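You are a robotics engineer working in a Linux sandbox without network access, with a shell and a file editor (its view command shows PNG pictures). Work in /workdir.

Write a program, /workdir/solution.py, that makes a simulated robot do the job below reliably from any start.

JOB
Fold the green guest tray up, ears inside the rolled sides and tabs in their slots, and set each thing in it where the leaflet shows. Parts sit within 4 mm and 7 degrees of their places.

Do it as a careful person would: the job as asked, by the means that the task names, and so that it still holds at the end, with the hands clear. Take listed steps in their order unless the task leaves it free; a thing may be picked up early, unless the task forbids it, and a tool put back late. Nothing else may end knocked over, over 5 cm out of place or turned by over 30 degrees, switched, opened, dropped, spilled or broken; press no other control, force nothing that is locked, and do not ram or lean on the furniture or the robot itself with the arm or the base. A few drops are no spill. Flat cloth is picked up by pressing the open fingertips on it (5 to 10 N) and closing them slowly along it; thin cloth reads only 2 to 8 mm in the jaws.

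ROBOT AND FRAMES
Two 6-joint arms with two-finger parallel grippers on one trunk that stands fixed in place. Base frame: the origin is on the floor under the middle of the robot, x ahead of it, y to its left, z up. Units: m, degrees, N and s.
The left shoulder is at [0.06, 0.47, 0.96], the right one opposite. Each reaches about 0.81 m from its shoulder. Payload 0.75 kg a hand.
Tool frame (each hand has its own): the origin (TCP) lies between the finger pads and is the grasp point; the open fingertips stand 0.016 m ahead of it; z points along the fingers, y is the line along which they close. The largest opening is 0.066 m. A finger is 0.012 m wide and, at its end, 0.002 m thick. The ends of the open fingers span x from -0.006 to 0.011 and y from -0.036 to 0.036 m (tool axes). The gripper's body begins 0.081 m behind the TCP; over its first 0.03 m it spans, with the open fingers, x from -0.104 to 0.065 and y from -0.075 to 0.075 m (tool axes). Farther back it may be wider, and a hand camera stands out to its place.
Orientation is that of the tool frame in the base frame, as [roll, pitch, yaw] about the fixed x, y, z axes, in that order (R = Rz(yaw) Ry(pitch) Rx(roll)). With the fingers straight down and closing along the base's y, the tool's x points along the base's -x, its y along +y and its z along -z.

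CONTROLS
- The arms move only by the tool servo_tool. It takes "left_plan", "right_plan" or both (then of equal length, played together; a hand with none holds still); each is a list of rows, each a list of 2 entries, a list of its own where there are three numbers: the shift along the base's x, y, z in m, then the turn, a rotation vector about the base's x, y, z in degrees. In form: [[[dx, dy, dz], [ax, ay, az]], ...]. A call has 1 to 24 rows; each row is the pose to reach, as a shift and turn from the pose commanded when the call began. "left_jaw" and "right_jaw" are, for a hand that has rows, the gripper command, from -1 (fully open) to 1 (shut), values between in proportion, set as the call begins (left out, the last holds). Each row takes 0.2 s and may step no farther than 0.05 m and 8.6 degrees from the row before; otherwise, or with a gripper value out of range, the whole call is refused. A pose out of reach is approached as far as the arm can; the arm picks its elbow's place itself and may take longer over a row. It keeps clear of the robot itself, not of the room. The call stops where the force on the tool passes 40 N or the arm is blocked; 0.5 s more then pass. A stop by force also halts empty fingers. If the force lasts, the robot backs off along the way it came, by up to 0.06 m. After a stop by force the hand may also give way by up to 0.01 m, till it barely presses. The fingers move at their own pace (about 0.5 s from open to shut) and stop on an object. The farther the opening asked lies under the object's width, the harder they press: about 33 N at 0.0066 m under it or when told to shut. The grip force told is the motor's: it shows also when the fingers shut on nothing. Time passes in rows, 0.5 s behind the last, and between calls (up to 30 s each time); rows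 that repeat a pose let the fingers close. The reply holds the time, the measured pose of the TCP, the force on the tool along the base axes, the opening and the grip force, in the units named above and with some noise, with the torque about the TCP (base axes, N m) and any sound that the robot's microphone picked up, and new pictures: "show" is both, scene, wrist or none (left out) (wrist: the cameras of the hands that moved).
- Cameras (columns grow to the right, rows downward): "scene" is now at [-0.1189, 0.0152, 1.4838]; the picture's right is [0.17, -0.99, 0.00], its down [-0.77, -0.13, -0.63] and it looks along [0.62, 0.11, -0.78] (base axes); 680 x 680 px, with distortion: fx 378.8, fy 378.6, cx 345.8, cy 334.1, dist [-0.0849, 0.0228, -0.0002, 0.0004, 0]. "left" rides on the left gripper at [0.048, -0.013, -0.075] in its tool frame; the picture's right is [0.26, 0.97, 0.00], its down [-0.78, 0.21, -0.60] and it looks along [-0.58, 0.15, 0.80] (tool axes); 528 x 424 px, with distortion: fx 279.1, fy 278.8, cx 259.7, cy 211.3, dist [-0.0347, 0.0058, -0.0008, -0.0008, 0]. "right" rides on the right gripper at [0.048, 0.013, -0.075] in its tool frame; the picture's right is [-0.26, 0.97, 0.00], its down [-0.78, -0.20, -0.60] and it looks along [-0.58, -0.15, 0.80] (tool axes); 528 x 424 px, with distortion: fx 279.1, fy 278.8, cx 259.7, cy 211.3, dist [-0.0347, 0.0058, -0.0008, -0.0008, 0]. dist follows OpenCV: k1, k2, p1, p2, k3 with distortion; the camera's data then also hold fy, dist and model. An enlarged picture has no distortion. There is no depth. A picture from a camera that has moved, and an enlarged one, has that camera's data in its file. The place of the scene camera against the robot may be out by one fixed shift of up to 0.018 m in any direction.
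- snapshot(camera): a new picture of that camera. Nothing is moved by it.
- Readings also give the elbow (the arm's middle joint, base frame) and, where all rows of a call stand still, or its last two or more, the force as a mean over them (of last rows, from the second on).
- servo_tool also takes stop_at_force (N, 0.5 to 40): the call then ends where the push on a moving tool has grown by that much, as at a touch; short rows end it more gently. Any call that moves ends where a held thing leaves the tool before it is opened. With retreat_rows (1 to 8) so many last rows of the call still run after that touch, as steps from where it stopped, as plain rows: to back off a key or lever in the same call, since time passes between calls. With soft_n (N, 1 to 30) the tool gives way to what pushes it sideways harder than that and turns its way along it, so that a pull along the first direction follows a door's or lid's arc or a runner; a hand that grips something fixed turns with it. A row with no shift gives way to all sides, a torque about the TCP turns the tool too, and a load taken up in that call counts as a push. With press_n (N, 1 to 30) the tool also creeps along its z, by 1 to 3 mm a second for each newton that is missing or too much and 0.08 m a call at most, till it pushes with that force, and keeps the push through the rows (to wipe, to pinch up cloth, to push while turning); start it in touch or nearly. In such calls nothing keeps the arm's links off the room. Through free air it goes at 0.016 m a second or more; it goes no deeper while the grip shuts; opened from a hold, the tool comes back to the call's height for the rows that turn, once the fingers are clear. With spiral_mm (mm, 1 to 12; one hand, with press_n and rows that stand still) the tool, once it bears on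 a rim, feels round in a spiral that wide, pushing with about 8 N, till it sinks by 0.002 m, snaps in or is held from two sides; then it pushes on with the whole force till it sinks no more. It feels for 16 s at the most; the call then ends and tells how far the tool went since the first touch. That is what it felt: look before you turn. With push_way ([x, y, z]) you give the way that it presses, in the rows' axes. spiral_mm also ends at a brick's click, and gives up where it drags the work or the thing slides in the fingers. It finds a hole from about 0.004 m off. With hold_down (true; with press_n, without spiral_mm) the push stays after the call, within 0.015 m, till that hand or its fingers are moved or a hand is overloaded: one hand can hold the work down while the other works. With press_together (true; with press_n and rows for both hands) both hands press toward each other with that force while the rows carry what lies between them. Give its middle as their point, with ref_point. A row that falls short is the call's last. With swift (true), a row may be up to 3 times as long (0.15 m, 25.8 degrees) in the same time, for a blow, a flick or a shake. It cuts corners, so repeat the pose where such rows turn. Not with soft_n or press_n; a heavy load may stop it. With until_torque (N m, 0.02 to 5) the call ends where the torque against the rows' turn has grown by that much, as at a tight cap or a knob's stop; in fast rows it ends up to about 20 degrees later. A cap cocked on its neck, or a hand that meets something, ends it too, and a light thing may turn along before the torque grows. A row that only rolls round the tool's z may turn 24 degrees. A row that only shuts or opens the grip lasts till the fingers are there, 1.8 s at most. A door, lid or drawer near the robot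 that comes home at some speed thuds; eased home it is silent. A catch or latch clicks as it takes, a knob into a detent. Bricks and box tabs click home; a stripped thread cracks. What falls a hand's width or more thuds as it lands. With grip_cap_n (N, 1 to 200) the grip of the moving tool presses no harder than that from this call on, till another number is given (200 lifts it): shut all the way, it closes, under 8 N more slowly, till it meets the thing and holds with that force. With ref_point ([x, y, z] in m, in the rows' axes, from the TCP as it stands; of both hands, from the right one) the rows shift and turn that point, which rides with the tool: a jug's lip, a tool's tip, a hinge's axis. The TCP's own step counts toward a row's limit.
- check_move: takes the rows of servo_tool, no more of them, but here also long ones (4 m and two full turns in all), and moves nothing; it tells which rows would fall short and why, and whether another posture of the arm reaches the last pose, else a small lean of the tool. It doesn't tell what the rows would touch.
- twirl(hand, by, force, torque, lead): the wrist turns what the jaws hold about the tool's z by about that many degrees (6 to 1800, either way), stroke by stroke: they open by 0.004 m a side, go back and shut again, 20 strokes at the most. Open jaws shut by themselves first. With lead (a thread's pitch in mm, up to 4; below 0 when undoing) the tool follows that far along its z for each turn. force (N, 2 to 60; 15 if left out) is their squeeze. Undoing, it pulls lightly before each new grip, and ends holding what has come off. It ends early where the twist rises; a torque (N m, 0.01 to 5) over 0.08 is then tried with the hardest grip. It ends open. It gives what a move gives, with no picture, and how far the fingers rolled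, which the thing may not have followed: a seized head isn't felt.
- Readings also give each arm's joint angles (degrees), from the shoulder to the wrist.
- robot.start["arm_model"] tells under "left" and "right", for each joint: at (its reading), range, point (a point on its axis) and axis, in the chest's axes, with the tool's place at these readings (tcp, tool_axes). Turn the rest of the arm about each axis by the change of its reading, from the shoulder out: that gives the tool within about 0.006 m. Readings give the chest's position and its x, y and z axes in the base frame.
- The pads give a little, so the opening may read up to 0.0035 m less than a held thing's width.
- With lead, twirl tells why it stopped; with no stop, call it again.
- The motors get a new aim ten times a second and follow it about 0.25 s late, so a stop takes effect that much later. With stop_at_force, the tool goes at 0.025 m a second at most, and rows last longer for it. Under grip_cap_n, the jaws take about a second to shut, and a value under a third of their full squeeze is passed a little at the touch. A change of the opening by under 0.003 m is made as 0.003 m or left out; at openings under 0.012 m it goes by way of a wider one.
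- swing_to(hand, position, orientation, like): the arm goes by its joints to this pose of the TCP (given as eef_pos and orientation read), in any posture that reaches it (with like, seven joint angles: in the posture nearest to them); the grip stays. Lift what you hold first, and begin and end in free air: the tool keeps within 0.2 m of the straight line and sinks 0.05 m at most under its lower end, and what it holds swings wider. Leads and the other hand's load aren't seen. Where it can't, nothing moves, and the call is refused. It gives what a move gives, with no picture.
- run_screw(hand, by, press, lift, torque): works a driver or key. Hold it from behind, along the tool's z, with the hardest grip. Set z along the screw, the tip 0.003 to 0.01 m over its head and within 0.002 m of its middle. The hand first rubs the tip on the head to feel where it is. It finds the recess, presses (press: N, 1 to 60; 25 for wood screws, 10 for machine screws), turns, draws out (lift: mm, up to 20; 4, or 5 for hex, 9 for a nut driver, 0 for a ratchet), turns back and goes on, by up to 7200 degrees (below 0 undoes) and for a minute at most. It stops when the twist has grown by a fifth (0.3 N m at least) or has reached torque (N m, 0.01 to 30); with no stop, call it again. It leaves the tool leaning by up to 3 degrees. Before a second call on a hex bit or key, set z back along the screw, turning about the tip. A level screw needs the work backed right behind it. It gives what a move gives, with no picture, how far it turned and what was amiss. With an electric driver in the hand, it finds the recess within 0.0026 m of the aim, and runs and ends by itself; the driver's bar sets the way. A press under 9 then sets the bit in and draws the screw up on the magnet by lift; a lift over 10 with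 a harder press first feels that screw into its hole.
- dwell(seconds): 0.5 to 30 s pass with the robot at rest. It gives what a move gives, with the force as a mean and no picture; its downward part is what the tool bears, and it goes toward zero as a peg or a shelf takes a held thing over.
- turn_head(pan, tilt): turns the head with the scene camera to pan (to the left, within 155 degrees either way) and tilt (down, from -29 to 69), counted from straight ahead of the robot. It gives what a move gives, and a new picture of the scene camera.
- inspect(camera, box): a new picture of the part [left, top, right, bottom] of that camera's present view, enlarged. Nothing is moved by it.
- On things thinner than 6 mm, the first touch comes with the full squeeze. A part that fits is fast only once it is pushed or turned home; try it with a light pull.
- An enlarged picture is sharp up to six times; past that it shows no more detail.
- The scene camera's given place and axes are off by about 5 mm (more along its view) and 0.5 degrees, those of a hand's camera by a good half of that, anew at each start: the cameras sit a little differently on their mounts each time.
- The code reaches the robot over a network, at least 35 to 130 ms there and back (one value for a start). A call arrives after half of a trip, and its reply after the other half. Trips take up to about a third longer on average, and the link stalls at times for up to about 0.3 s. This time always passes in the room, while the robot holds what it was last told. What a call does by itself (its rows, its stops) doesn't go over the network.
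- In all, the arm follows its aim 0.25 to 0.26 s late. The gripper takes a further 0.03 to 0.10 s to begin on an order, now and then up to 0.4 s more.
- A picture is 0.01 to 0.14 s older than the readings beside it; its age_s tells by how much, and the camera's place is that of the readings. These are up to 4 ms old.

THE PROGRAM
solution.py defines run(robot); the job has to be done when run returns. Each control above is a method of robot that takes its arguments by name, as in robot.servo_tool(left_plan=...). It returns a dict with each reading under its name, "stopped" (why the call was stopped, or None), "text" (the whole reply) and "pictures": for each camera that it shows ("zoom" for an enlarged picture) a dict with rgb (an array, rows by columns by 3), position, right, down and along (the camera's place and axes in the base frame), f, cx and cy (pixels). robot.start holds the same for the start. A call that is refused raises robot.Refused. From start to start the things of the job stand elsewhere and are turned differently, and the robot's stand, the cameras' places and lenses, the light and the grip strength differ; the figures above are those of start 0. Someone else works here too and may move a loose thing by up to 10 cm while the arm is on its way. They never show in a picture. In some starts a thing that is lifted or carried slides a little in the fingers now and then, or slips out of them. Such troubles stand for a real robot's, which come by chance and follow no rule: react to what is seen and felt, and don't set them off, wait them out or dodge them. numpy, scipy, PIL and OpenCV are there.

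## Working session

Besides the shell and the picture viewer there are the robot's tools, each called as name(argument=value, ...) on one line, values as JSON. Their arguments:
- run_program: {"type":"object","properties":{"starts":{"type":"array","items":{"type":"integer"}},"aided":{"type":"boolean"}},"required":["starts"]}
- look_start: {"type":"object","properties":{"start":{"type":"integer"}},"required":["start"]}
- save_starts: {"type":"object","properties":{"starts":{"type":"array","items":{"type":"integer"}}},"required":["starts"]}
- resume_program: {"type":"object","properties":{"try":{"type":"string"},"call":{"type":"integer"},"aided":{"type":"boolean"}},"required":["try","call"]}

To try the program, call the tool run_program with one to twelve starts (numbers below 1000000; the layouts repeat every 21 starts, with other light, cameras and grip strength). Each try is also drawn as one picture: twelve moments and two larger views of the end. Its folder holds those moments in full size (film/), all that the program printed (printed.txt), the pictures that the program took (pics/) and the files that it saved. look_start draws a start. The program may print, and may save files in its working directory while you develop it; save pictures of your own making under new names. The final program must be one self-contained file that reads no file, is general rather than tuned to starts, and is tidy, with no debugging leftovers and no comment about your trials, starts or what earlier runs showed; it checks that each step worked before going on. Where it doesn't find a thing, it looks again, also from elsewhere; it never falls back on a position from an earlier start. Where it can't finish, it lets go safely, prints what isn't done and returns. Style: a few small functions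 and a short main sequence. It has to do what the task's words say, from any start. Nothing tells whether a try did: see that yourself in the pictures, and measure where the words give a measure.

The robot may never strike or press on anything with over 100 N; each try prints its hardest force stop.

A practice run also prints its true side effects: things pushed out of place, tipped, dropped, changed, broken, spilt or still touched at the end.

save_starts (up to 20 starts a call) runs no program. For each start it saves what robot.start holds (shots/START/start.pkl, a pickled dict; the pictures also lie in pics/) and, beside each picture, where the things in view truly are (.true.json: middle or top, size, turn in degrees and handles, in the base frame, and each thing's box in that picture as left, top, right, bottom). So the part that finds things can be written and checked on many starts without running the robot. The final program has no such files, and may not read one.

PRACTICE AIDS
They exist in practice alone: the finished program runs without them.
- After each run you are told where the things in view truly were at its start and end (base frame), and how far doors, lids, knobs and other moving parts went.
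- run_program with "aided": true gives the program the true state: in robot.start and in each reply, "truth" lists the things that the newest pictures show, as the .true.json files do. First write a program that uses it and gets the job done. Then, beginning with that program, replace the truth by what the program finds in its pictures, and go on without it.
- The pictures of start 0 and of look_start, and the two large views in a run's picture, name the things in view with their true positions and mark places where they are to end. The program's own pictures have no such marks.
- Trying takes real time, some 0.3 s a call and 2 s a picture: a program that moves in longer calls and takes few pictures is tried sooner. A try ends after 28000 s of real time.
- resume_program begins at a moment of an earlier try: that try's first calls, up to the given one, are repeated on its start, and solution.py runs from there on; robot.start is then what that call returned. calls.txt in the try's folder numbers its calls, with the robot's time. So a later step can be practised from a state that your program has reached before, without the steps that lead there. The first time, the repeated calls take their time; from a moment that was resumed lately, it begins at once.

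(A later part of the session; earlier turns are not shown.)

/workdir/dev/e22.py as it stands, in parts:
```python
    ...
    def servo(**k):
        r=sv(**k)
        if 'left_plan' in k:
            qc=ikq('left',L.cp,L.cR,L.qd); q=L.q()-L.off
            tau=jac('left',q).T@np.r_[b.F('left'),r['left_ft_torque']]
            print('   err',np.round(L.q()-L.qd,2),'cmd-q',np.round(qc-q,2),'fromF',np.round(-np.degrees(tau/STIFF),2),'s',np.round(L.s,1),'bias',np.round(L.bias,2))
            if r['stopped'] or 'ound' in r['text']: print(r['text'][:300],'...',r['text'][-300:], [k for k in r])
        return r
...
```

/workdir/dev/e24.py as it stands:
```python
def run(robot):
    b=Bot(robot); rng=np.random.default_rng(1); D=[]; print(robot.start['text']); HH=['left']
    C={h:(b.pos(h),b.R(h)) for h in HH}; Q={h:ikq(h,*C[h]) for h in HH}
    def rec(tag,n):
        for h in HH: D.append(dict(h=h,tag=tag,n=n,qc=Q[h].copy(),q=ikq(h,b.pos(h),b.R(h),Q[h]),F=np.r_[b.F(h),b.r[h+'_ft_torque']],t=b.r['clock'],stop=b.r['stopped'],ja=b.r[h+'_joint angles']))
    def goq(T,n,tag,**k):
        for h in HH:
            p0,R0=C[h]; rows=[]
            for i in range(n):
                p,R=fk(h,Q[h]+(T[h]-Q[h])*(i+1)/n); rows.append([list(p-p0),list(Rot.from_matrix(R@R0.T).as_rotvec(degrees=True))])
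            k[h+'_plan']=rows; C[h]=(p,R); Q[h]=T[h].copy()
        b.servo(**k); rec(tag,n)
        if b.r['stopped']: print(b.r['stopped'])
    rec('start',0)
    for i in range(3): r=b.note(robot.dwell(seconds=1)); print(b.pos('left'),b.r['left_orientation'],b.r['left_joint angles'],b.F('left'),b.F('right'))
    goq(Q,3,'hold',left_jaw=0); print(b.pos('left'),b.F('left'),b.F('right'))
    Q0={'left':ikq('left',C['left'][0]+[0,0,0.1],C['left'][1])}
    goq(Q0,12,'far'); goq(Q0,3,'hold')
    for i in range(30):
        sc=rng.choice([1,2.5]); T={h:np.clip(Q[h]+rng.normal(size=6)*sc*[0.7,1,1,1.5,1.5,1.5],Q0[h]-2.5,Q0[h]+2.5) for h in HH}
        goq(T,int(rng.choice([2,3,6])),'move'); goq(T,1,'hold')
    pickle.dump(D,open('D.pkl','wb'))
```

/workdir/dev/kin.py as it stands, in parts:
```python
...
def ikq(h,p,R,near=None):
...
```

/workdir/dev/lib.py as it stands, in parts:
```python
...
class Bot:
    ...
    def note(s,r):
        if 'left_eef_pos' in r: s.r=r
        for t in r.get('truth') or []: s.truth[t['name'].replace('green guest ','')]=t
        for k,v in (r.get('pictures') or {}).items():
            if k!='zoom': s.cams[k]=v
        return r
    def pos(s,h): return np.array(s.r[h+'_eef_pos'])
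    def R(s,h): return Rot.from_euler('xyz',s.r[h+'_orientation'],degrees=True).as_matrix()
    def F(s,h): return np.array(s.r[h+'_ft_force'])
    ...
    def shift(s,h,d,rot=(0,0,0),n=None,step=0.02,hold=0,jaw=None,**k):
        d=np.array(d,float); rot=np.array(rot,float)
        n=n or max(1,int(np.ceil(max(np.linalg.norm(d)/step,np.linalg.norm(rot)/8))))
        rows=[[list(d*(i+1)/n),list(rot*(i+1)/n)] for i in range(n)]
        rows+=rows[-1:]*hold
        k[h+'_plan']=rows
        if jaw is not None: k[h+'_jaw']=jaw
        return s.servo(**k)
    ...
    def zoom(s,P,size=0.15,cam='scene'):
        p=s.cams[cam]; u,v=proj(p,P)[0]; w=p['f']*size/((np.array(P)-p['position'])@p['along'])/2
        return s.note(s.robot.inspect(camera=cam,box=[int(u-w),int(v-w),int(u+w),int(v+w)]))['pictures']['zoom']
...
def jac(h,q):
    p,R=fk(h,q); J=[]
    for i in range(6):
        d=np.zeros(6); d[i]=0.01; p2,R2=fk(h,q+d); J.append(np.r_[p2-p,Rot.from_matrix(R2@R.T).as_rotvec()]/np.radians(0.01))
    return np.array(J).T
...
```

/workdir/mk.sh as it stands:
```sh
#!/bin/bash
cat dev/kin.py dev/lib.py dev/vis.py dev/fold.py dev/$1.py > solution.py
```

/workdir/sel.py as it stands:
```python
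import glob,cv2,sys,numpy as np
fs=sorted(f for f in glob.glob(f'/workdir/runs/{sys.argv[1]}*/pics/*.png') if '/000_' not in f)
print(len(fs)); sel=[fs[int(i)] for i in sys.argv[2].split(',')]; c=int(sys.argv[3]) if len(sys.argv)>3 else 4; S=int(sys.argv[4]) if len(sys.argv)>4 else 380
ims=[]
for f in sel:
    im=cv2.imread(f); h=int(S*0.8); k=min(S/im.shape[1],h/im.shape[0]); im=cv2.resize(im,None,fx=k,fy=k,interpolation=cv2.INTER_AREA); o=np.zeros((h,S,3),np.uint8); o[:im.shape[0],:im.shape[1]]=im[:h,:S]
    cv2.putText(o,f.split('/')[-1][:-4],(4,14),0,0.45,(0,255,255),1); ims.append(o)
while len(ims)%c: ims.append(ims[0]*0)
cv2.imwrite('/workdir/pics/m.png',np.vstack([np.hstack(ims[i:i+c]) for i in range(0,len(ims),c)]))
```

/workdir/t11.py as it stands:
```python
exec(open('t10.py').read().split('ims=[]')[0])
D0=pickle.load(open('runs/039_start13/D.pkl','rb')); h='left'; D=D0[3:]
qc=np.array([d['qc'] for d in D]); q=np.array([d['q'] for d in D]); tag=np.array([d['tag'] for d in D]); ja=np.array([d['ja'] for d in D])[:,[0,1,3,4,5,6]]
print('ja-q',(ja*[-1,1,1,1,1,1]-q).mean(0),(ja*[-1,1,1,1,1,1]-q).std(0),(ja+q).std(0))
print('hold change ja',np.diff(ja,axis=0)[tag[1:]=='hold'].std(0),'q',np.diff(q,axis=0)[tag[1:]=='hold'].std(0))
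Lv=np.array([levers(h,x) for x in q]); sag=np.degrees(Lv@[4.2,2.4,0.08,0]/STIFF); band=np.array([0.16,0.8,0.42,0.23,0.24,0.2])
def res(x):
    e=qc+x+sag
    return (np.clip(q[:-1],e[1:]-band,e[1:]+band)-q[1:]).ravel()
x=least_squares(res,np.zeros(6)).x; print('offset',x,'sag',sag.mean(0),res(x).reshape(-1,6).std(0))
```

```bash
cd /workdir && python3 - <<'E'
s=open('dev/e24.py').read()
s=s.replace("print(robot.start['text']); HH=['left']","""HH=['right']
    b.shift('right',[0,0,0.1]); b.shift('right',[0,0,0.01],hold=3); print(b.pos('right'),b.F('right'))
    for op in (22,12,0,20):
        r=b.servo(left_plan=[[[0,0,0],[0,0,0]]]*4,left_jaw=1-op/33); print(r['stopped'],b.pos('right'),b.F('right'),r['text'][-200:])
        if r['stopped']: break""")
s=s.replace("print(b.pos('left'),b.r['left_orientation'],b.r['left_joint angles'],b.F('left'),b.F('right'))","print(b.pos('right'),b.r['right_joint angles'],b.F('right'))")
s=s.replace("goq(Q,3,'hold',left_jaw=0); print(b.pos('left'),b.F('left'),b.F('right'))","goq(Q,3,'hold')")
s=s.replace("Q0={'left':ikq('left',C['left'][0]+[0,0,0.1],C['left'][1])}","Q0={'right':ikq('right',C['right'][0]+[0,0,0.01],C['right'][1])}")
open('dev/e24.py','w').write(s)
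E
./mk.sh e24
```

```text
(no output)
```

resume_program(try="037_start13", call=197, aided=true)

```text
start 13: the program ran to its end; ended at 345 s after 72 calls; force stops 0; side effects: guest is still touched; guest right side is still touched; guest right inner is still touched; picture: runs/040_start13/film.png
truly, at the start (base frame, m): green guest tray middle [0.446, 0.026, 0.741], turned 92.0 degrees; mouthwash middle [0.43, -0.191, 0.776], turned -98.0 degrees; hand lotion middle [0.634, 0.318, 0.776], turned -48.0 degrees; guest soap middle [0.378, 0.306, 0.751], turned -73.0 degrees; cotton pad box middle [0.346, -0.195, 0.752], turned -174.0 degrees; lip balm tin middle [0.456, 0.304, 0.75], turned -111.0 degrees; green guest tray left back ear middle [0.374, -0.104, 0.741], turned to 0.0 degrees (shut 90.0, open 0.0); green guest tray right back ear middle [0.366, 0.151, 0.741], turned to 0.0 degrees (shut 90.0, open 0.0); green guest tray left outer wall middle [0.45, -0.101, 0.741], turned to 0.0 degrees (shut 90.0, open 0.0); green guest tray right inner wall middle [0.44, 0.199, 0.741], turned to -0.0 degrees (shut 90.0, open 0.0); green guest tray left wall top middle [0.451, -0.124, 0.741], turned to -0.0 degrees (shut 90.0, open 0.0); green guest tray right wall top middle [0.441, 0.176, 0.741], turned to -0.0 degrees (shut 90.0, open 0.0); green guest tray back wall middle [0.369, 0.023, 0.741], turned to -0.0 degrees (shut 90.0, open 0.0); green guest tray left inner wall middle [0.451, -0.147, 0.741], turned to -0.0 degrees (shut 90.0, open 0.0); green guest tray right outer wall middle [0.442, 0.153, 0.741], turned to 0.0 degrees (shut 90.0, open 0.0); green guest tray right front ear middle [0.517, 0.156, 0.741], turned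 to 0.0 degrees (shut 90.0, open 0.0)
truly, at the end (base frame, m): green guest tray middle [0.378, 0.036, 0.747], turned 93.0 degrees; mouthwash middle [0.43, -0.191, 0.776], turned -98.0 degrees; hand lotion middle [0.634, 0.318, 0.776], turned -48.0 degrees; guest soap middle [0.378, 0.306, 0.751], turned -73.0 degrees; cotton pad box middle [0.346, -0.195, 0.752], turned -174.0 degrees; lip balm tin middle [0.456, 0.304, 0.75], turned -111.0 degrees; green guest tray right outer wall middle [0.372, 0.142, 0.768], turned to 88.7 degrees (shut 90.0, open 0.0); green guest tray right inner wall middle [0.373, 0.13, 0.775], turned to 120.8 degrees (shut 90.0, open 0.0); green guest tray right wall top middle [0.372, 0.141, 0.791], turned to 32.5 degrees (shut 90.0, open 0.0); green guest tray right back ear middle [0.338, 0.137, 0.769], turned to 89.3 degrees (shut 90.0, open 0.0); green guest tray right front ear middle [0.407, 0.141, 0.769], turned to 89.3 degrees (shut 90.0, open 0.0); green guest tray left back ear middle [0.348, -0.077, 0.769], turned to 71.2 degrees (shut 90.0, open 0.0); green guest tray back wall middle [0.32, 0.033, 0.768], turned to 84.1 degrees (shut 90.0, open 0.0); green guest tray front wall middle [0.436, 0.039, 0.768], turned to 84.1 degrees (shut 90.0, open 0.0); green guest tray left front ear middle [0.418, -0.069, 0.769], turned to 82.7 degrees (shut 90.0, open 0.0); green guest tray left outer wall middle [0.385, -0.091, 0.747], turned to 0.8 degrees (shut 90.0, open 0.0)
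truly, parts that move: green guest tray left back ear turns from 90 (shut) to 0 (open) degrees: 0 at the start, 0 to 84.7 on the way, 71.2 at the end; green guest tray right back ear turns from 90 (shut) to 0 (open) degrees: 0 at the start, 0 to 90 on the way, 89.3 at the end; green guest tray left outer wall turns from 90 (shut) to 0 (open) degrees: 0 at the start, 0 to 0.8 on the way, 0.8 at the end; green guest tray right inner wall turns from 90 (shut) to 0 (open) degrees: -0 at the start, -0 to 121.3 on the way, 120.8 at the end; green guest tray left wall top turns from 90 (shut) to 0 (open) degrees: -0 at the start, -0 to 0.2 on the way, 0.2 at the end; green guest tray right wall top turns from 90 (shut) to 0 (open) degrees: -0 at the start, -0 to 104.2 on the way, 32.5 at the end; green guest tray back wall turns from 90 (shut) to 0 (open) degrees: -0 at the start, -0 to 91.9 on the way, 84.1 at the end; green guest tray left inner wall turns from 90 (shut) to 0 (open) degrees: -0 at the start, -0 to -0 on the way, 0 at the end
[ 0.3754 -0.078   0.8701] [ 0.4 -0.5 -4.9]
None [ 0.3756 -0.0774  0.8713] [ 1.9  1.8 -4.8] 719]
left joints allow a turn about the tool's z of: [220.0, -120.0]
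chest position: [-0.0002, -0.0, 0.9601]
chest axes: [[1.0, 0.0, 0.0], [0.0, 1.0, 0.0], [0.0, 0.0, 1.0]]
head pan, tilt: [7.4, 43.8]
None [ 0.3759 -0.0772  0.8723] [ 2.   1.2 -3.4] 718]
left joints allow a turn about the tool's z of: [220.0, -120.0]
chest position: [-0.0002, -0.0, 0.9601]
chest axes: [[1.0, 0.0, 0.0], [0.0, 1.0, 0.0], [0.0, 0.0, 1.0]]
head pan, tilt: [7.4, 43.8]
None [ 0.376  -0.077   0.8728] [ 2.3  1.9 -3.7] 173]
left joints allow a turn about the tool's z of: [220.0, -120.0]
chest position: [-0.0002, -0.0, 0.9601]
chest axes: [[1.0, 0.0, 0.0], [0.0, 1.0, 0.0], [0.0, 0.0, 1.0]]
head pan, tilt: [7.4, 43.8]
None [ 0.3762 -0.0769  0.8731] [ 1.4  3.1 -3.7] 173]
left joints allow a turn about the tool's z of: [220.0, -120.0]
chest position: [-0.0002, -0.0, 0.9601]
chest axes: [[1.0, 0.0, 0.0], [0.0, 1.0, 0.0], [0.0, 0.0, 1.0]]
head pan, tilt: [7.4, 43.8]
[ 0.3764 -0.0767  0.8736] [47.6, 34.7, 0.0, 75.2, 9.7, 69.9, -44.0] [ 2.5  3.1 -3.8]
[ 0.3764 -0.0764  0.8742] [47.6, 34.6, 0.0, 75.2, 9.7, 69.9, -44.0] [ 3.2  1.9 -4.8]
[ 0.3765 -0.0763  0.8747] [47.6, 34.6, 0.0, 75.1, 9.7, 69.9, -44.0] [ 2.8  2.5 -3.1]
```

```bash
cd /workdir && sed -i "s/039_start13/040_start13/; s/h='left'/h='right'/" t11.py && python3 t11.py
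```

```text
ja-q [-97.6691 -11.2208  11.1923  -0.0365   0.0588  -0.0266] [1.6033 0.0414 0.0564 0.0393 0.0596 0.0541] [1.6033 2.8939 3.3371 3.1327 3.5931 2.9647]
hold change ja [0.0314 0.0547 0.0249 0.0453 0.1098 0.0651] q [0.0255 0.0375 0.0634 0.0569 0.148  0.0522]
offset [-0.0382 -1.8767 -0.8333  0.296   0.1282 -0.2276] sag [ 0.      1.1256  0.5803 -0.064   0.0027 -0.    ] [0.0573 0.1568 0.2358 0.1195 0.1998 0.1467]
```

```bash
cd /workdir && python3 - <<'E'
s=open('dev/e24.py').read()
i=s.index("    b.shift('right',[0,0,0.1])"); j=s.index("    C={h:")
s=s[:i]+s[j:]
s=s.replace("C['right'][0]+[0,0,0.01]","C['right'][0]+[0,0,0.1]").replace("range(3): r=b.note","range(0): r=b.note")
s=s.replace("    pickle.dump(D","""    for sg in (1,-1):
        goq({'right':Q0['right']-sg*2},4,'move'); goq({'right':Q0['right']+sg*2},6,'move')
        for t in (0.5,0.5,1,2,4,8,15,30): b.note(robot.dwell(seconds=t)); print(t,np.round(Q['right']-ikq('right',b.pos('right'),b.R('right'),Q['right']),2),b.F('right'))
    pickle.dump(D""")
open('dev/e24.py','w').write(s)
E
./mk.sh e24
```

```text
(no output)
```

resume_program(try="037_start13", call=198, aided=true)

```text
start 13: the program ran to its end; ended at 471 s after 83 calls; force stops 0; side effects: guest is still touched; guest right side is still touched; guest right inner is still touched; picture: runs/041_start13/film.png
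truly, at the start (base frame, m): green guest tray middle [0.446, 0.026, 0.741], turned 92.0 degrees; mouthwash middle [0.43, -0.191, 0.776], turned -98.0 degrees; hand lotion middle [0.634, 0.318, 0.776], turned -48.0 degrees; guest soap middle [0.378, 0.306, 0.751], turned -73.0 degrees; cotton pad box middle [0.346, -0.195, 0.752], turned -174.0 degrees; lip balm tin middle [0.456, 0.304, 0.75], turned -111.0 degrees; green guest tray left back ear middle [0.374, -0.104, 0.741], turned to 0.0 degrees (shut 90.0, open 0.0); green guest tray right back ear middle [0.366, 0.151, 0.741], turned to 0.0 degrees (shut 90.0, open 0.0); green guest tray left outer wall middle [0.45, -0.101, 0.741], turned to 0.0 degrees (shut 90.0, open 0.0); green guest tray right inner wall middle [0.44, 0.199, 0.741], turned to -0.0 degrees (shut 90.0, open 0.0); green guest tray left wall top middle [0.451, -0.124, 0.741], turned to -0.0 degrees (shut 90.0, open 0.0); green guest tray right wall top middle [0.441, 0.176, 0.741], turned to -0.0 degrees (shut 90.0, open 0.0); green guest tray back wall middle [0.369, 0.023, 0.741], turned to -0.0 degrees (shut 90.0, open 0.0); green guest tray left inner wall middle [0.451, -0.147, 0.741], turned to -0.0 degrees (shut 90.0, open 0.0); green guest tray right outer wall middle [0.442, 0.153, 0.741], turned to 0.0 degrees (shut 90.0, open 0.0); green guest tray right front ear middle [0.517, 0.156, 0.741], turned to 0.0 degrees (shut 90.0, open 0.0)
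truly, at the end (base frame, m): green guest tray middle [0.377, 0.037, 0.741], turned 93.0 degrees; mouthwash middle [0.43, -0.191, 0.776], turned -98.0 degrees; hand lotion middle [0.634, 0.318, 0.776], turned -48.0 degrees; guest soap middle [0.378, 0.306, 0.751], turned -73.0 degrees; cotton pad box middle [0.346, -0.195, 0.752], turned -174.0 degrees; lip balm tin middle [0.456, 0.304, 0.75], turned -111.0 degrees; green guest tray right inner wall middle [0.372, 0.131, 0.763], turned to 58.9 degrees (shut 90.0, open 0.0); green guest tray right outer wall middle [0.372, 0.143, 0.762], turned to 88.8 degrees (shut 90.0, open 0.0); green guest tray right wall top middle [0.372, 0.141, 0.783], turned to 100.2 degrees (shut 90.0, open 0.0); green guest tray right back ear middle [0.338, 0.138, 0.762], turned to 89.4 degrees (shut 90.0, open 0.0); green guest tray right front ear middle [0.405, 0.142, 0.762], turned to 89.4 degrees (shut 90.0, open 0.0); green guest tray back wall middle [0.32, 0.034, 0.762], turned to 86.0 degrees (shut 90.0, open 0.0); green guest tray front wall middle [0.435, 0.04, 0.762], turned to 85.9 degrees (shut 90.0, open 0.0); green guest tray left front ear middle [0.417, -0.066, 0.762], turned to 86.1 degrees (shut 90.0, open 0.0); green guest tray left back ear middle [0.35, -0.073, 0.762], turned to 79.4 degrees (shut 90.0, open 0.0); green guest tray left outer wall middle [0.384, -0.09, 0.741], turned to -0.0 degrees (shut 90.0, open 0.0)
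truly, parts that move: green guest tray left back ear turns from 90 (shut) to 0 (open) degrees: 0 at the start, 0 to 85 on the way, 79.4 at the end; green guest tray right back ear turns from 90 (shut) to 0 (open) degrees: 0 at the start, 0 to 90 on the way, 89.4 at the end; green guest tray left outer wall turns from 90 (shut) to 0 (open) degrees: 0 at the start, 0 to 0.1 on the way, -0 at the end; green guest tray right inner wall turns from 90 (shut) to 0 (open) degrees: -0 at the start, -0 to 58.9 on the way, 58.9 at the end; green guest tray left wall top turns from 90 (shut) to 0 (open) degrees: -0 at the start, -0 to 0.2 on the way, 0.2 at the end; green guest tray right wall top turns from 90 (shut) to 0 (open) degrees: -0 at the start, -0 to 102.2 on the way, 100.2 at the end; green guest tray back wall turns from 90 (shut) to 0 (open) degrees: -0 at the start, -0 to 91.1 on the way, 86 at the end; green guest tray left inner wall turns from 90 (shut) to 0 (open) degrees: -0 at the start, -0 to -0 on the way, 0 at the end
0.5 [0.03 0.52 0.71 0.24 0.09 0.15] [0.3 0.3 2. ]
0.5 [0.02 0.53 0.61 0.24 0.18 0.16] [0.3 0.8 1.8]
1 [0.02 0.46 0.65 0.23 0.07 0.16] [-0.1  0.4  1.5]
2 [0.03 0.43 0.57 0.21 0.03 0.17] [-0.2 -0.3  2.3]
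4 [-0.    0.38  0.49  0.19  0.04  0.16] [-1.2 -0.6  1.4]
8 [0.02 0.29 0.39 0.17 0.07 0.21] [-0.3 -0.9  1.3]
15 [-0.04  0.16  0.34  0.22  0.05  0.13] [-1.2 -1.5  0.1]
30 [-0.01  0.03  0.35  0.13 -0.05  0.2 ] [-0.9 -0.6  0.1]
0.5 [-0.09 -1.95  0.96  0.15 -0.89 -0.2 ] [ 2.2  2.3 -3.5]
0.5 [-0.06 -1.9   0.96  0.07 -0.88 -0.15] [ 1.8  1.5 -3.1]
1 [-0.06 -1.79  0.9   0.08 -0.78 -0.16] [ 2.   1.8 -3.8]
2 [-0.07 -1.81  1.15  0.09 -0.87 -0.2 ] [ 1.8  2.7 -3.5]
4 [-0.08 -1.63  1.15  0.09 -0.76 -0.24] [ 2.3  2.1 -2.4]
8 [-0.05 -1.45  1.3   0.1  -0.82 -0.26] [ 2.5  2.2 -1.7]
15 [-0.01 -1.25  1.42  0.02 -0.8  -0.13] [ 2.3  2.1 -0.3]
30 [ 0.02 -0.98  1.44  0.02 -0.81 -0.15] [ 1.1  1.8 -0.5]
```

```bash
cd /workdir && sed -i "s/040_start13/041_start13/; s/D=D0\[3:\]/D=D0[3:-4]/" t11.py && python3 t11.py | tail -1
```

```text
offset [ 0.052  -0.359  -1.2631  0.0249  0.2444  0.0501] sag [ 0.      1.129   0.5809 -0.063   0.0076 -0.    ] [0.0563 0.1211 0.1425 0.1138 0.1961 0.133 ]
```

```bash
cd /workdir && cat >> t11.py <<'E'
for d in D0[:6]+D0[-34:]:
    if d['tag']!='hold': print(d['tag'],d['n'],d['t'],np.round(d['qc'],1),np.round(d['qc']-d['q'],2),np.round(-jac(h,d['q']).T@d['F'],1))
E
python3 t11.py | tail -24
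```

```text
hold change ja [0.018  0.0373 0.0482 0.0727 0.0892 0.0653] q [0.0167 0.0393 0.0757 0.0776 0.1067 0.0761]
offset [ 0.052  -0.359  -1.2631  0.0249  0.2444  0.0501] sag [ 0.      1.129   0.5809 -0.063   0.0076 -0.    ] [0.0563 0.1211 0.1425 0.1138 0.1961 0.133 ]
start 0 261.6 [ 47.5  52.5  68.8  11.3  55.1 -47. ] [ 0. -0.  0.  0. -0.  0.] [ 0.1  1.8  0.9  0.1 -0.1  0.1]
far 12 265.9 [ 47.5  44.   63.4   9.9  68.8 -44.1] [ 0.03 -1.69  0.14 -0.12  0.14  0.04] [ 0.4 -2.3 -1.3  0.2  0.1 -0. ]
move 3 268.3 [ 48.1  44.4  62.1  11.3  69.5 -44.9] [-0.02 -1.28  0.44  0.52 -0.39 -0.44] [-0.1 -2.  -1.9  0.3 -0.5  0. ]
move 3 301.0 [ 47.   41.5  65.9   7.4  66.3 -42.8] [-0.22 -1.39  0.74  0.13 -0.31  0.03] [-0.2 -1.1  1.  -0.2  1.2 -0. ]
move 6 303.6 [ 48.5  41.6  65.9   7.4  68.1 -46.6] [-0.   -1.21  0.69  0.22 -0.08 -0.46] [ 0.2 -0.8  0.4  0.   0.7 -0. ]
move 3 305.6 [ 49.5  41.5  63.4   8.4  71.3 -46.6] [ 0.13 -1.2   0.05  0.04  0.04  0.14] [-0.  -2.2 -1.8  0.2 -0.3  0. ]
move 2 307.5 [ 49.9  41.5  62.9   7.8  71.3 -46.6] [ 0.08 -1.17  0.53 -0.23 -0.63  0.06] [-0.1 -2.1 -2.2  0.  -0.8 -0. ]
move 6 310.1 [ 49.8  41.5  62.6   7.4  71.3 -46.6] [-0.12 -1.11  0.47 -0.19 -0.51 -0.09] [-0.1 -1.3 -1.2 -0.1 -0.5 -0.1]
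move 3 312.2 [ 50.   41.5  62.5   8.2  70.7 -46.6] [ 0.11 -1.08  0.65  0.2  -0.77  0.03] [-0.5 -1.1 -0.8 -0.  -0.3  0. ]
move 3 314.3 [ 50.   41.5  64.6   7.4  66.7 -46.6] [ 0.09 -1.09  1.22 -0.27 -0.52  0.14] [ 0.1  0.8  2.7 -0.2  1.7  0. ]
move 3 316.4 [ 50.   41.5  65.    7.4  66.7 -43.2] [ 0.06 -1.02  0.89 -0.05 -0.14  0.12] [ 0.2  0.5  2.5 -0.1  1.7 -0. ]
move 3 318.4 [ 48.9  42.1  65.9   9.9  71.3 -42.4] [ 0.01 -0.5   1.12  0.18 -0.11  0.22] [-0.1  0.4  1.4 -0.1  1.   0. ]
move 3 320.4 [ 48.7  41.9  65.9   9.8  71.3 -46.6] [-0.18 -0.66  0.93  0.09 -0.58 -0.45] [-0.2 -1.  -1.3  0.1 -0.5  0. ]
move 6 323.1 [ 47.7  41.5  65.9  12.4  71.3 -46. ] [-0.15 -1.02  0.87  0.2  -0.38 -0.08] [0.2 0.1 1.7 0.  1.2 0. ]
move 2 324.9 [ 50.   43.7  63.    9.5  71.3 -46.6] [-0.    0.09  0.32 -0.18 -0.51 -0.3 ] [-0.5 -1.  -3.2 -0.  -2.1 -0. ]
move 6 327.6 [ 49.2  46.5  65.4   7.4  71.3 -46.6] [-0.15  0.25  0.74 -0.14 -0.11  0.17] [-0.   1.8  1.4 -0.2  0.2 -0. ]
move 3 329.6 [ 49.4  46.5  64.4  10.2  71.3 -46.6] [-0.06  0.11  0.19  0.12 -0.32  0.02] [-0.5 -0.9 -2.8  0.1 -1.8 -0. ]
move 2 331.5 [ 48.9  46.5  63.1  12.4  69.9 -46.6] [-0.13  0.09  0.1   0.21 -0.36 -0.02] [-0.2 -0.7 -2.3  0.2 -1.7  0. ]
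move 4 333.8 [ 45.5  42.   61.4   7.9  66.8 -46.1] [-0.04 -1.56  0.07 -0.25 -0.33 -0.03] [ 0.  -2.  -1.1  0.  -0.   0. ]
move 6 335.6 [ 49.5  46.   65.4  11.9  70.8 -42.1] [0.03 0.58 0.7  0.26 0.17 0.25] [-0.4  1.6  1.2 -0.2  0.3  0. ]
move 4 402.9 [ 49.5  46.   65.4  11.9  70.8 -42.1] [-0.01  0.03  0.35  0.13 -0.05  0.2 ] [ 0.   0.  -0.2  0.1 -0.2  0.1]
move 6 404.7 [ 45.5  42.   61.4   7.9  66.8 -46.1] [-0.06 -1.94  0.82  0.01 -0.9  -0.2 ] [ 0.1 -1.8 -0.7  0.   0.2 -0. ]
```

```bash
cd /workdir && ls runs/003_start0/pics; cat runs/003_start0/pics/003_zoom.json; python3 -c "
import cv2;print(cv2.imread('runs/003_start0/pics/003_zoom.png').shape)"
```

```text
000_left.json
000_left.png
000_right.json
000_right.png
000_scene.json
000_scene.png
001_scene.json
001_scene.png
002_zoom.json
002_zoom.png
003_zoom.json
003_zoom.png
004_zoom.json
004_zoom.png
005_zoom.json
005_zoom.png
006_zoom.json
006_zoom.png
007_zoom.json
007_zoom.png
{"position": [-0.119, 0.0152, 1.4838], "right": [0.1702, -0.9854, 0.0], "down": [-0.7677, -0.1326, -0.627], "along": [0.6178, 0.1067, -0.7791], "f": 2400.0, "cx": -248.7, "cy": 719.6, "age_s": 0.077}(680, 680, 3)
```

View /workdir/runs/003_start0/pics/003_zoom.png

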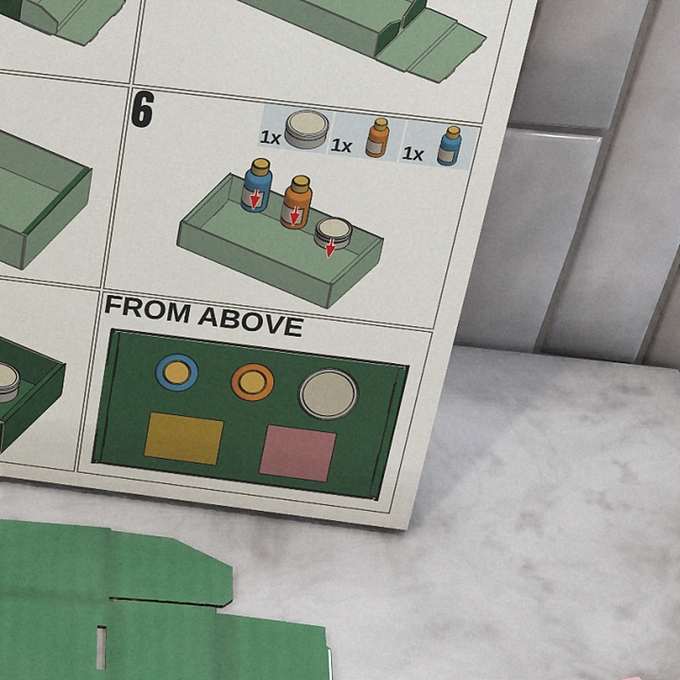

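```bash
cd /workdir && cat > dev/e25.py <<'E'
def run(robot):
    b=Bot(robot)
    for n,t in b.truth.items():
        if n in('mouthwash','hand lotion','guest soap','cotton pad box','lip balm tin'): print(n,t); b.zoom(np.array(t['centre']),0.11)
    p=b.cams['scene']
    f=2400/p['f']
    for box in ([60,290,440,520],[-330,250,100,520],[150,90,500,330]):
        u0,v0,u1,v1=[(box[0]+248.7)/f+p['cx'],(box[1]-719.6)/f+p['cy'],(box[2]+248.7)/f+p['cx'],(box[3]-719.6)/f+p['cy']]
        robot.inspect(camera='scene',box=[int(u0),int(v0),int(u1),int(v1)])
E
./mk.sh e25; python3 - <<'E'
import cv2,numpy as np
im=cv2.imread('/workdir/runs/003_start0/pics/003_zoom.png')
cv2.imwrite('/workdir/pics/m.png',np.vstack([np.hstack([cv2.resize(im[v-15:v+15,u-15:u+15],None,fx=12,fy=12,interpolation=cv2.INTER_CUBIC) for u,v in row]) for row in (((111,329),(409,365)),((92,463),(378,501)))]))
E
```

```text
(no output)
```

run_program(starts=[0], aided=true)

```text
start 0: the program ran to its end; ended at 1 s after 8 calls; force stops 0; side effects: none; picture: runs/042_start0/film.png
truly, at the start (base frame, m): green guest tray middle [0.501, 0.098, 0.741], turned -87.0 degrees; mouthwash middle [0.408, -0.202, 0.776], turned 123.0 degrees; hand lotion middle [0.691, 0.339, 0.776], turned 162.0 degrees; guest soap middle [0.435, 0.325, 0.751], turned -99.0 degrees; cotton pad box middle [0.506, -0.201, 0.752], turned -158.0 degrees; lip balm tin middle [0.567, 0.317, 0.75], turned -67.0 degrees; green guest tray left front ear middle [0.419, 0.221, 0.741], turned to -0.0 degrees (shut 90.0, open 0.0); green guest tray left inner wall middle [0.492, 0.271, 0.741], turned to -0.0 degrees (shut 90.0, open 0.0); green guest tray left wall top middle [0.493, 0.248, 0.741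], turned to -0.0 degrees (shut 90.0, open 0.0); green guest tray left outer wall middle [0.495, 0.225, 0.741], turned to 0.0 degrees (shut 90.0, open 0.0); small trim ring middle [0.422, 0.419, 0.754], turned -90.0 degrees; green guest tray left back ear middle [0.57, 0.229, 0.741], turned to 0.0 degrees (shut 90.0, open 0.0); green guest tray front wall middle [0.424, 0.094, 0.741], turned to -0.0 degrees (shut 90.0, open 0.0); small flush button middle [0.422, 0.492, 0.761], turned -90.0 degrees; cover plate middle [0.546, 0.481, 0.767], turned -90.0 degrees; green guest tray right front ear middle [0.433, -0.033, 0.741], turned to 0.0 degrees (shut 90.0, open 0.0)
truly, at the end (base frame, m): green guest tray middle [0.501, 0.098, 0.741], turned -87.0 degrees; mouthwash middle [0.408, -0.202, 0.776], turned 123.0 degrees; hand lotion middle [0.691, 0.339, 0.776], turned 162.0 degrees; guest soap middle [0.435, 0.325, 0.751], turned -99.0 degrees; cotton pad box middle [0.506, -0.201, 0.752], turned -158.0 degrees; lip balm tin middle [0.567, 0.317, 0.75], turned -67.0 degrees; green guest tray left front ear middle [0.419, 0.221, 0.741], turned to -0.0 degrees (shut 90.0, open 0.0); green guest tray left inner wall middle [0.492, 0.271, 0.741], turned to -0.0 degrees (shut 90.0, open 0.0); green guest tray left wall top middle [0.493, 0.248, 0.741], turned to -0.0 degrees (shut 90.0, open 0.0); green guest tray left outer wall middle [0.495, 0.225, 0.741], turned to 0.0 degrees (shut 90.0, open 0.0); small trim ring middle [0.422, 0.419, 0.754], turned -90.0 degrees; green guest tray left back ear middle [0.57, 0.229, 0.741], turned to 0.0 degrees (shut 90.0, open 0.0); small flush button middle [0.422, 0.492, 0.761], turned -90.0 degrees; green guest tray front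 wall middle [0.424, 0.094, 0.741], turned to -0.0 degrees (shut 90.0, open 0.0); cover plate middle [0.546, 0.481, 0.767], turned -90.0 degrees; green guest tray right front ear middle [0.433, -0.033, 0.741], turned to 0.0 degrees (shut 90.0, open 0.0)
truly, parts that move: green guest tray left front ear turns from 90 (shut) to 0 (open) degrees: -0 at the start, -0 to -0 on the way, -0 at the end; green guest tray left inner wall turns from 90 (shut) to 0 (open) degrees: -0 at the start, -0 to -0 on the way, -0 at the end; green guest tray left wall top turns from 90 (shut) to 0 (open) degrees: -0 at the start, -0 to -0 on the way, -0 at the end; green guest tray left outer wall turns from 90 (shut) to 0 (open) degrees: 0 at the start, 0 to 0 on the way, 0 at the end; green guest tray left back ear turns from 90 (shut) to 0 (open) degrees: 0 at the start, 0 to 0 on the way, 0 at the end; green guest tray front wall turns from 90 (shut) to 0 (open) degrees: -0 at the start, -0 to -0 on the way, -0 at the end; green guest tray right front ear turns from 90 (shut) to 0 (open) degrees: 0 at the start, 0 to 0 on the way, 0 at the end
mouthwash {'name': 'mouthwash', 'centre': [0.408, -0.202, 0.776], 'size': [0.031, 0.031, 0.072], 'yaw': 123.0, 'tilt': 0, 'foot_top_z': [0.74, 0.812]}
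hand lotion {'name': 'hand lotion', 'centre': [0.691, 0.339, 0.776], 'size': [0.031, 0.031, 0.072], 'yaw': 162.0, 'tilt': 0, 'foot_top_z': [0.74, 0.812]}
guest soap {'name': 'guest soap', 'centre': [0.435, 0.325, 0.751], 'size': [0.054, 0.038, 0.022], 'yaw': -99.0, 'tilt': 0, 'foot_top_z': [0.74, 0.762]}
cotton pad box {'name': 'cotton pad box', 'centre': [0.506, -0.201, 0.752], 'size': [0.05, 0.042, 0.024], 'yaw': -158.0, 'tilt': 0, 'foot_top_z': [0.74, 0.764]}
lip balm tin {'name': 'lip balm tin', 'centre': [0.567, 0.317, 0.75], 'size': [0.043, 0.043, 0.02], 'yaw': -67.0, 'tilt': 0, 'foot_top_z': [0.74, 0.76]}
```

```bash
cd /workdir && python3 sel.py 042 0,1,2,3,4,5,6,7 3 560
```

```text
8
```

View /workdir/pics/m.png

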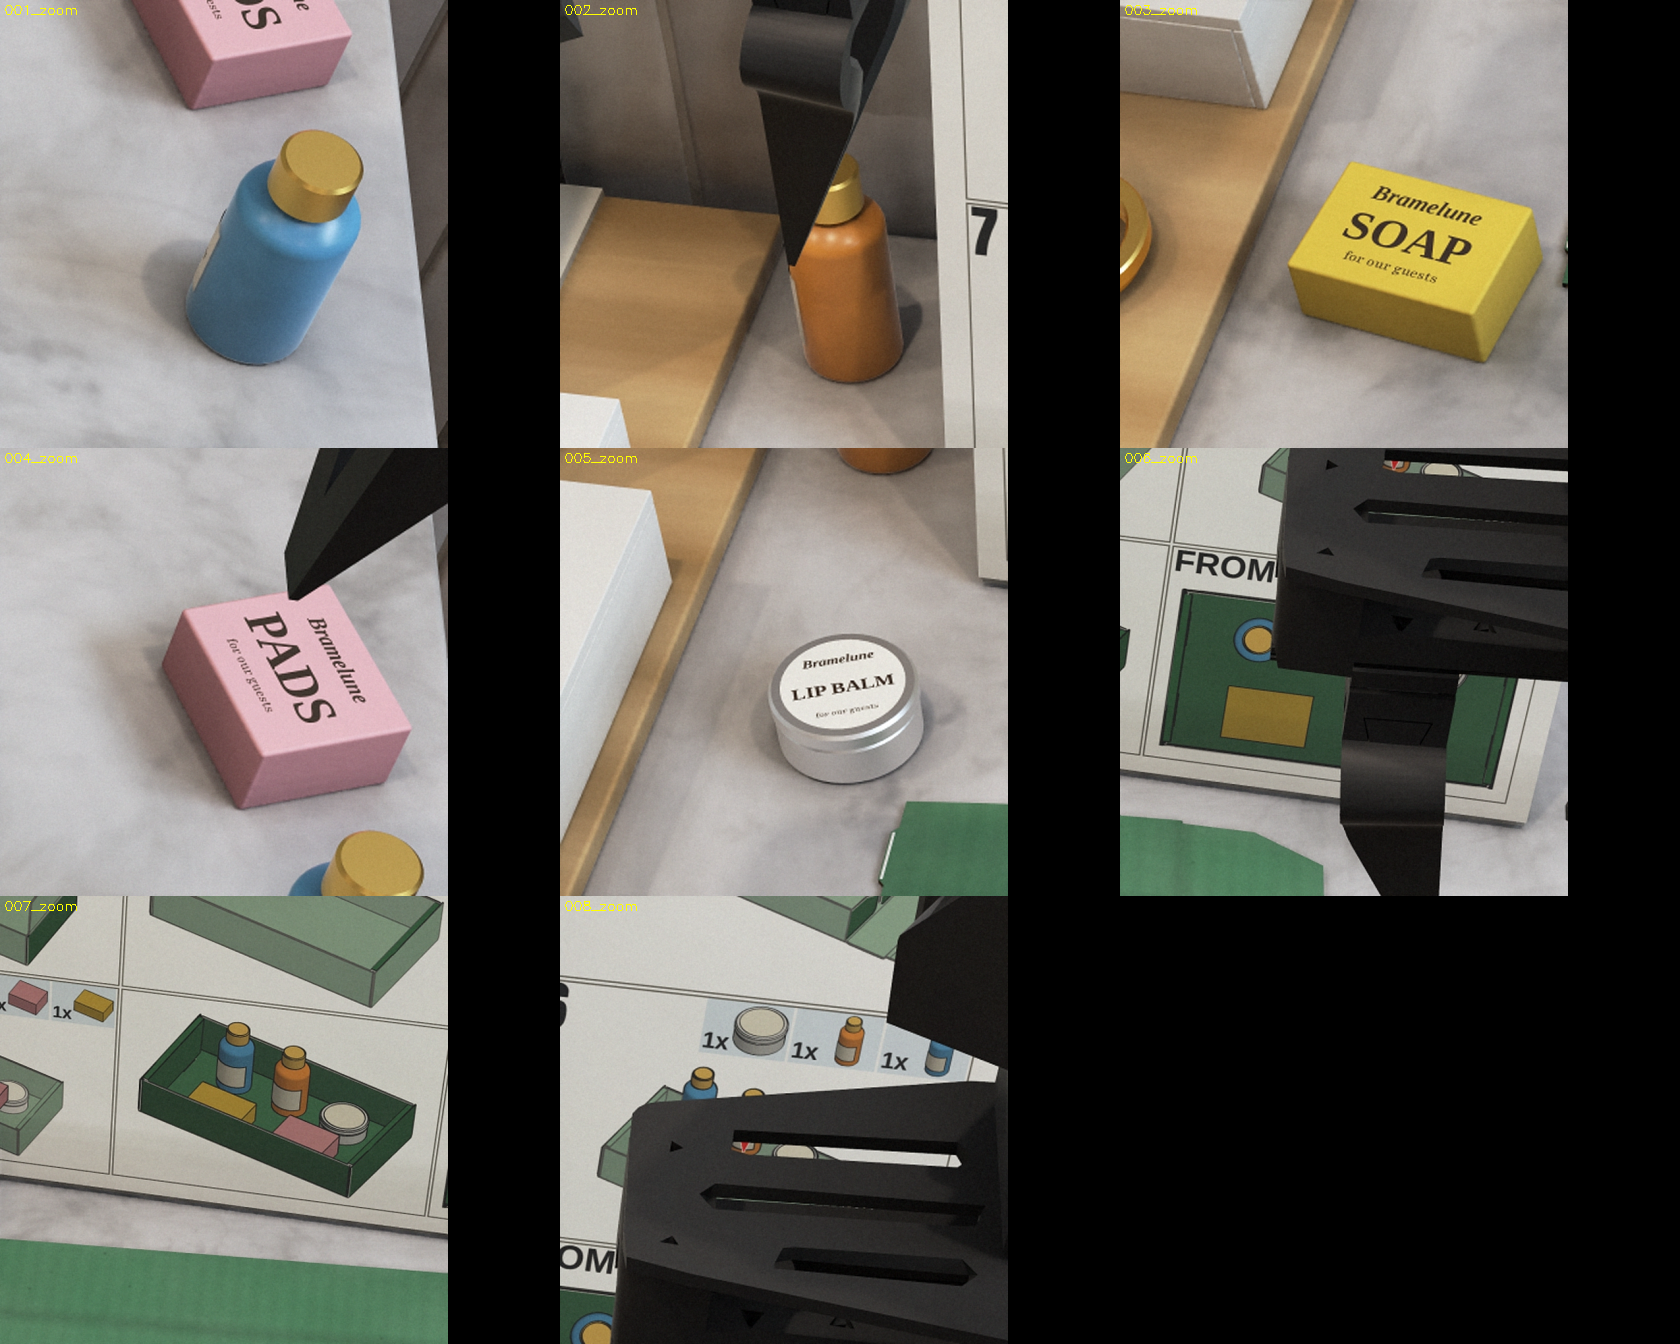

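```bash
cd /workdir && python3 - <<'E'
import cv2,numpy as np,json,glob
im=cv2.imread('/workdir/runs/003_start0/pics/003_zoom.png')
src=np.float32([[111,329],[409.5,365.3],[377.7,500.5],[92,463]]); k=6
dst=np.float32([[-105.8,-56.8],[105.8,-56.8],[105.8,56.8],[-105.8,56.8]])
Hm=cv2.getPerspectiveTransform(src,np.float32((dst+[120,70])*k)); r=cv2.warpPerspective(im,Hm,(240*k,140*k),flags=cv2.INTER_CUBIC)
hsv=cv2.cvtColor(r,cv2.COLOR_BGR2HSV).astype(int)
g=(r[...,1].astype(int)-r[...,2]>8)&(r[...,1].astype(int)-r[...,0]>5)|(r.max(2)<50)
n,lab,st,cen=cv2.connectedComponentsWithStats(cv2.morphologyEx((~g).astype(np.uint8),cv2.MORPH_CLOSE,np.ones((13,13),np.uint8)))
for s in st[1:]:
    if s[4]>5000: print(np.round([(s[0]+s[2]/2-.5)/k-120,(s[1]+s[3]/2-.5)/k-70,s[2]/k,s[3]/k],1))
cv2.polylines(r,[np.int32((dst+[120,70])*k)],True,(0,0,255)); cv2.imwrite('pics/m.png',r)
for s in range(20):
    T={}
    for f in glob.glob(f'shots/{s}/pics/*.true.json'):
        d=json.load(open(f)); d=d if isinstance(d,list) else d.get('things',d)
        for t in d: T[t['name']]=t
    print(s,' '.join('%s(%.2f,%.2f,%4d)'%(n.split()[-1][:4],*T[n]['centre'][:2],T[n]['yaw']) for n in('green guest tray','mouthwash','hand lotion','guest soap','cotton pad box','lip balm tin') if n in T))
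E
```

```text
[-1.0e-01 -1.0e-01  2.4e+02  1.4e+02]
[ 54.3 -26.2  43.2  43.2]
[-54.8 -28.5  31.3  31.5]
[ -0.1 -28.2  31.7  32. ]
[41.2 25.7 51.2 43.8]
[-42.1  25.6  55.   39.7]
0 tray(0.50,0.10, -87) mout(0.41,-0.20, 123) loti(0.69,0.34, 162) soap(0.43,0.33, -99) box(0.51,-0.20,-158) tin(0.57,0.32, -67)
1 tray(0.48,0.15, -77) mout(0.59,-0.13,-104) loti(0.58,0.35, -33) soap(0.40,0.38, 139) box(0.47,-0.15,-108) tin(0.49,0.36,-159)
2 tray(0.47,-0.04, -83) mout(0.57,-0.31, 107) loti(0.57,0.23,-153) soap(0.43,0.23,   4) box(0.48,-0.28, 148) tin(0.51,0.22, -16)
3 tray(0.47,0.07, -94) mout(0.41,-0.17, -83) loti(0.38,0.30,-148) soap(0.43,0.32, -90) box(0.64,-0.18, 111) tin(0.55,0.32,-134)
4 tray(0.44,0.09,-104) mout(0.47,-0.15,-122) loti(0.62,0.35,  85) soap(0.36,0.34,-107) box(0.38,-0.14, -36) tin(0.47,0.37,-105)
5 tray(0.44,-0.02, -96) mout(0.48,-0.28,  -2) loti(0.59,0.19, -15) soap(0.35,0.18, 102) box(0.40,-0.27,-104) tin(0.44,0.23, -98)
6 tray(0.40,-0.03,-100) mout(0.42,-0.29,  80) loti(0.54,0.20,  80) soap(0.33,0.22, -89) box(0.31,-0.27,  47) tin(0.27,0.23, 176)
7 tray(0.45,-0.07,-106) mout(0.54,-0.30, -22) loti(0.64,0.18,  81) soap(0.45,0.15,  37) box(0.45,-0.35, 129) tin(0.54,0.17, -62)
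8 tray(0.41,-0.01,-105) mout(0.48,-0.29,-102) loti(0.62,0.23, -54) soap(0.39,0.23,-102) box(0.37,-0.28,  68) tin(0.47,0.21, -83)
9 tray(0.44,0.06,-100) mout(0.34,-0.15, -65) loti(0.40,0.30, 113) soap(0.62,0.33, -55) box(0.41,-0.19, 180) tin(0.52,0.32, -91)
10 tray(0.48,0.01, -66) mout(0.54,-0.22, 176) loti(0.71,0.26, -88) soap(0.62,0.28, 167) box(0.43,-0.22, 108) tin(0.55,0.26, -78)
11 tray(0.39,0.07, -80) mout(0.41,-0.16,  72) loti(0.56,0.37, -59) soap(0.34,0.37,  20) box(0.31,-0.15, 128) tin(0.48,0.36, -70)
12 tray(0.51,0.01,-107) mout(0.48,-0.24, -27) loti(0.58,0.25, 131) soap(0.43,0.27,  90) box(0.40,-0.23,  81) tin(0.51,0.27, 153)
13 tray(0.45,0.03,  92) mout(0.43,-0.19, -98) loti(0.63,0.32, -48) soap(0.38,0.31, -73) box(0.35,-0.20,-174) tin(0.46,0.30,-111)
14 tray(0.48,-0.08,-108) mout(0.56,-0.30, 148) loti(0.61,0.21, -52) soap(0.44,0.21,  58) box(0.41,-0.30,  88) tin(0.53,0.20,-156)
15 tray(0.43,-0.07, -96) mout(0.64,-0.29, 143) loti(0.47,0.24,  24) soap(0.39,0.22,-105) box(0.36,-0.29,  79) tin(0.61,0.23, -20)
16 tray(0.46,0.05,-109) mout(0.57,-0.26, 169) loti(0.50,0.28,  15) soap(0.36,0.24, -87) box(0.40,-0.19,-119) tin(0.56,0.28,  87)
17 tray(0.44,0.07, -79) mout(0.55,-0.15,-178) loti(0.49,0.37, -94) soap(0.35,0.33, -75) box(0.36,-0.12,  36) tin(0.63,0.38,-101)
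18 tray(0.48,-0.02, -91) mout(0.47,-0.30,-108) loti(0.38,0.24,  14) soap(0.55,0.21, -70) box(0.63,-0.30,  19) tin(0.65,0.23,  98)
19 tray(0.45,-0.13, -87) mout(0.64,-0.35,-114) loti(0.64,0.17, -46) soap(0.36,0.16,  94) box(0.43,-0.36,   4) tin(0.46,0.16,   5)
```

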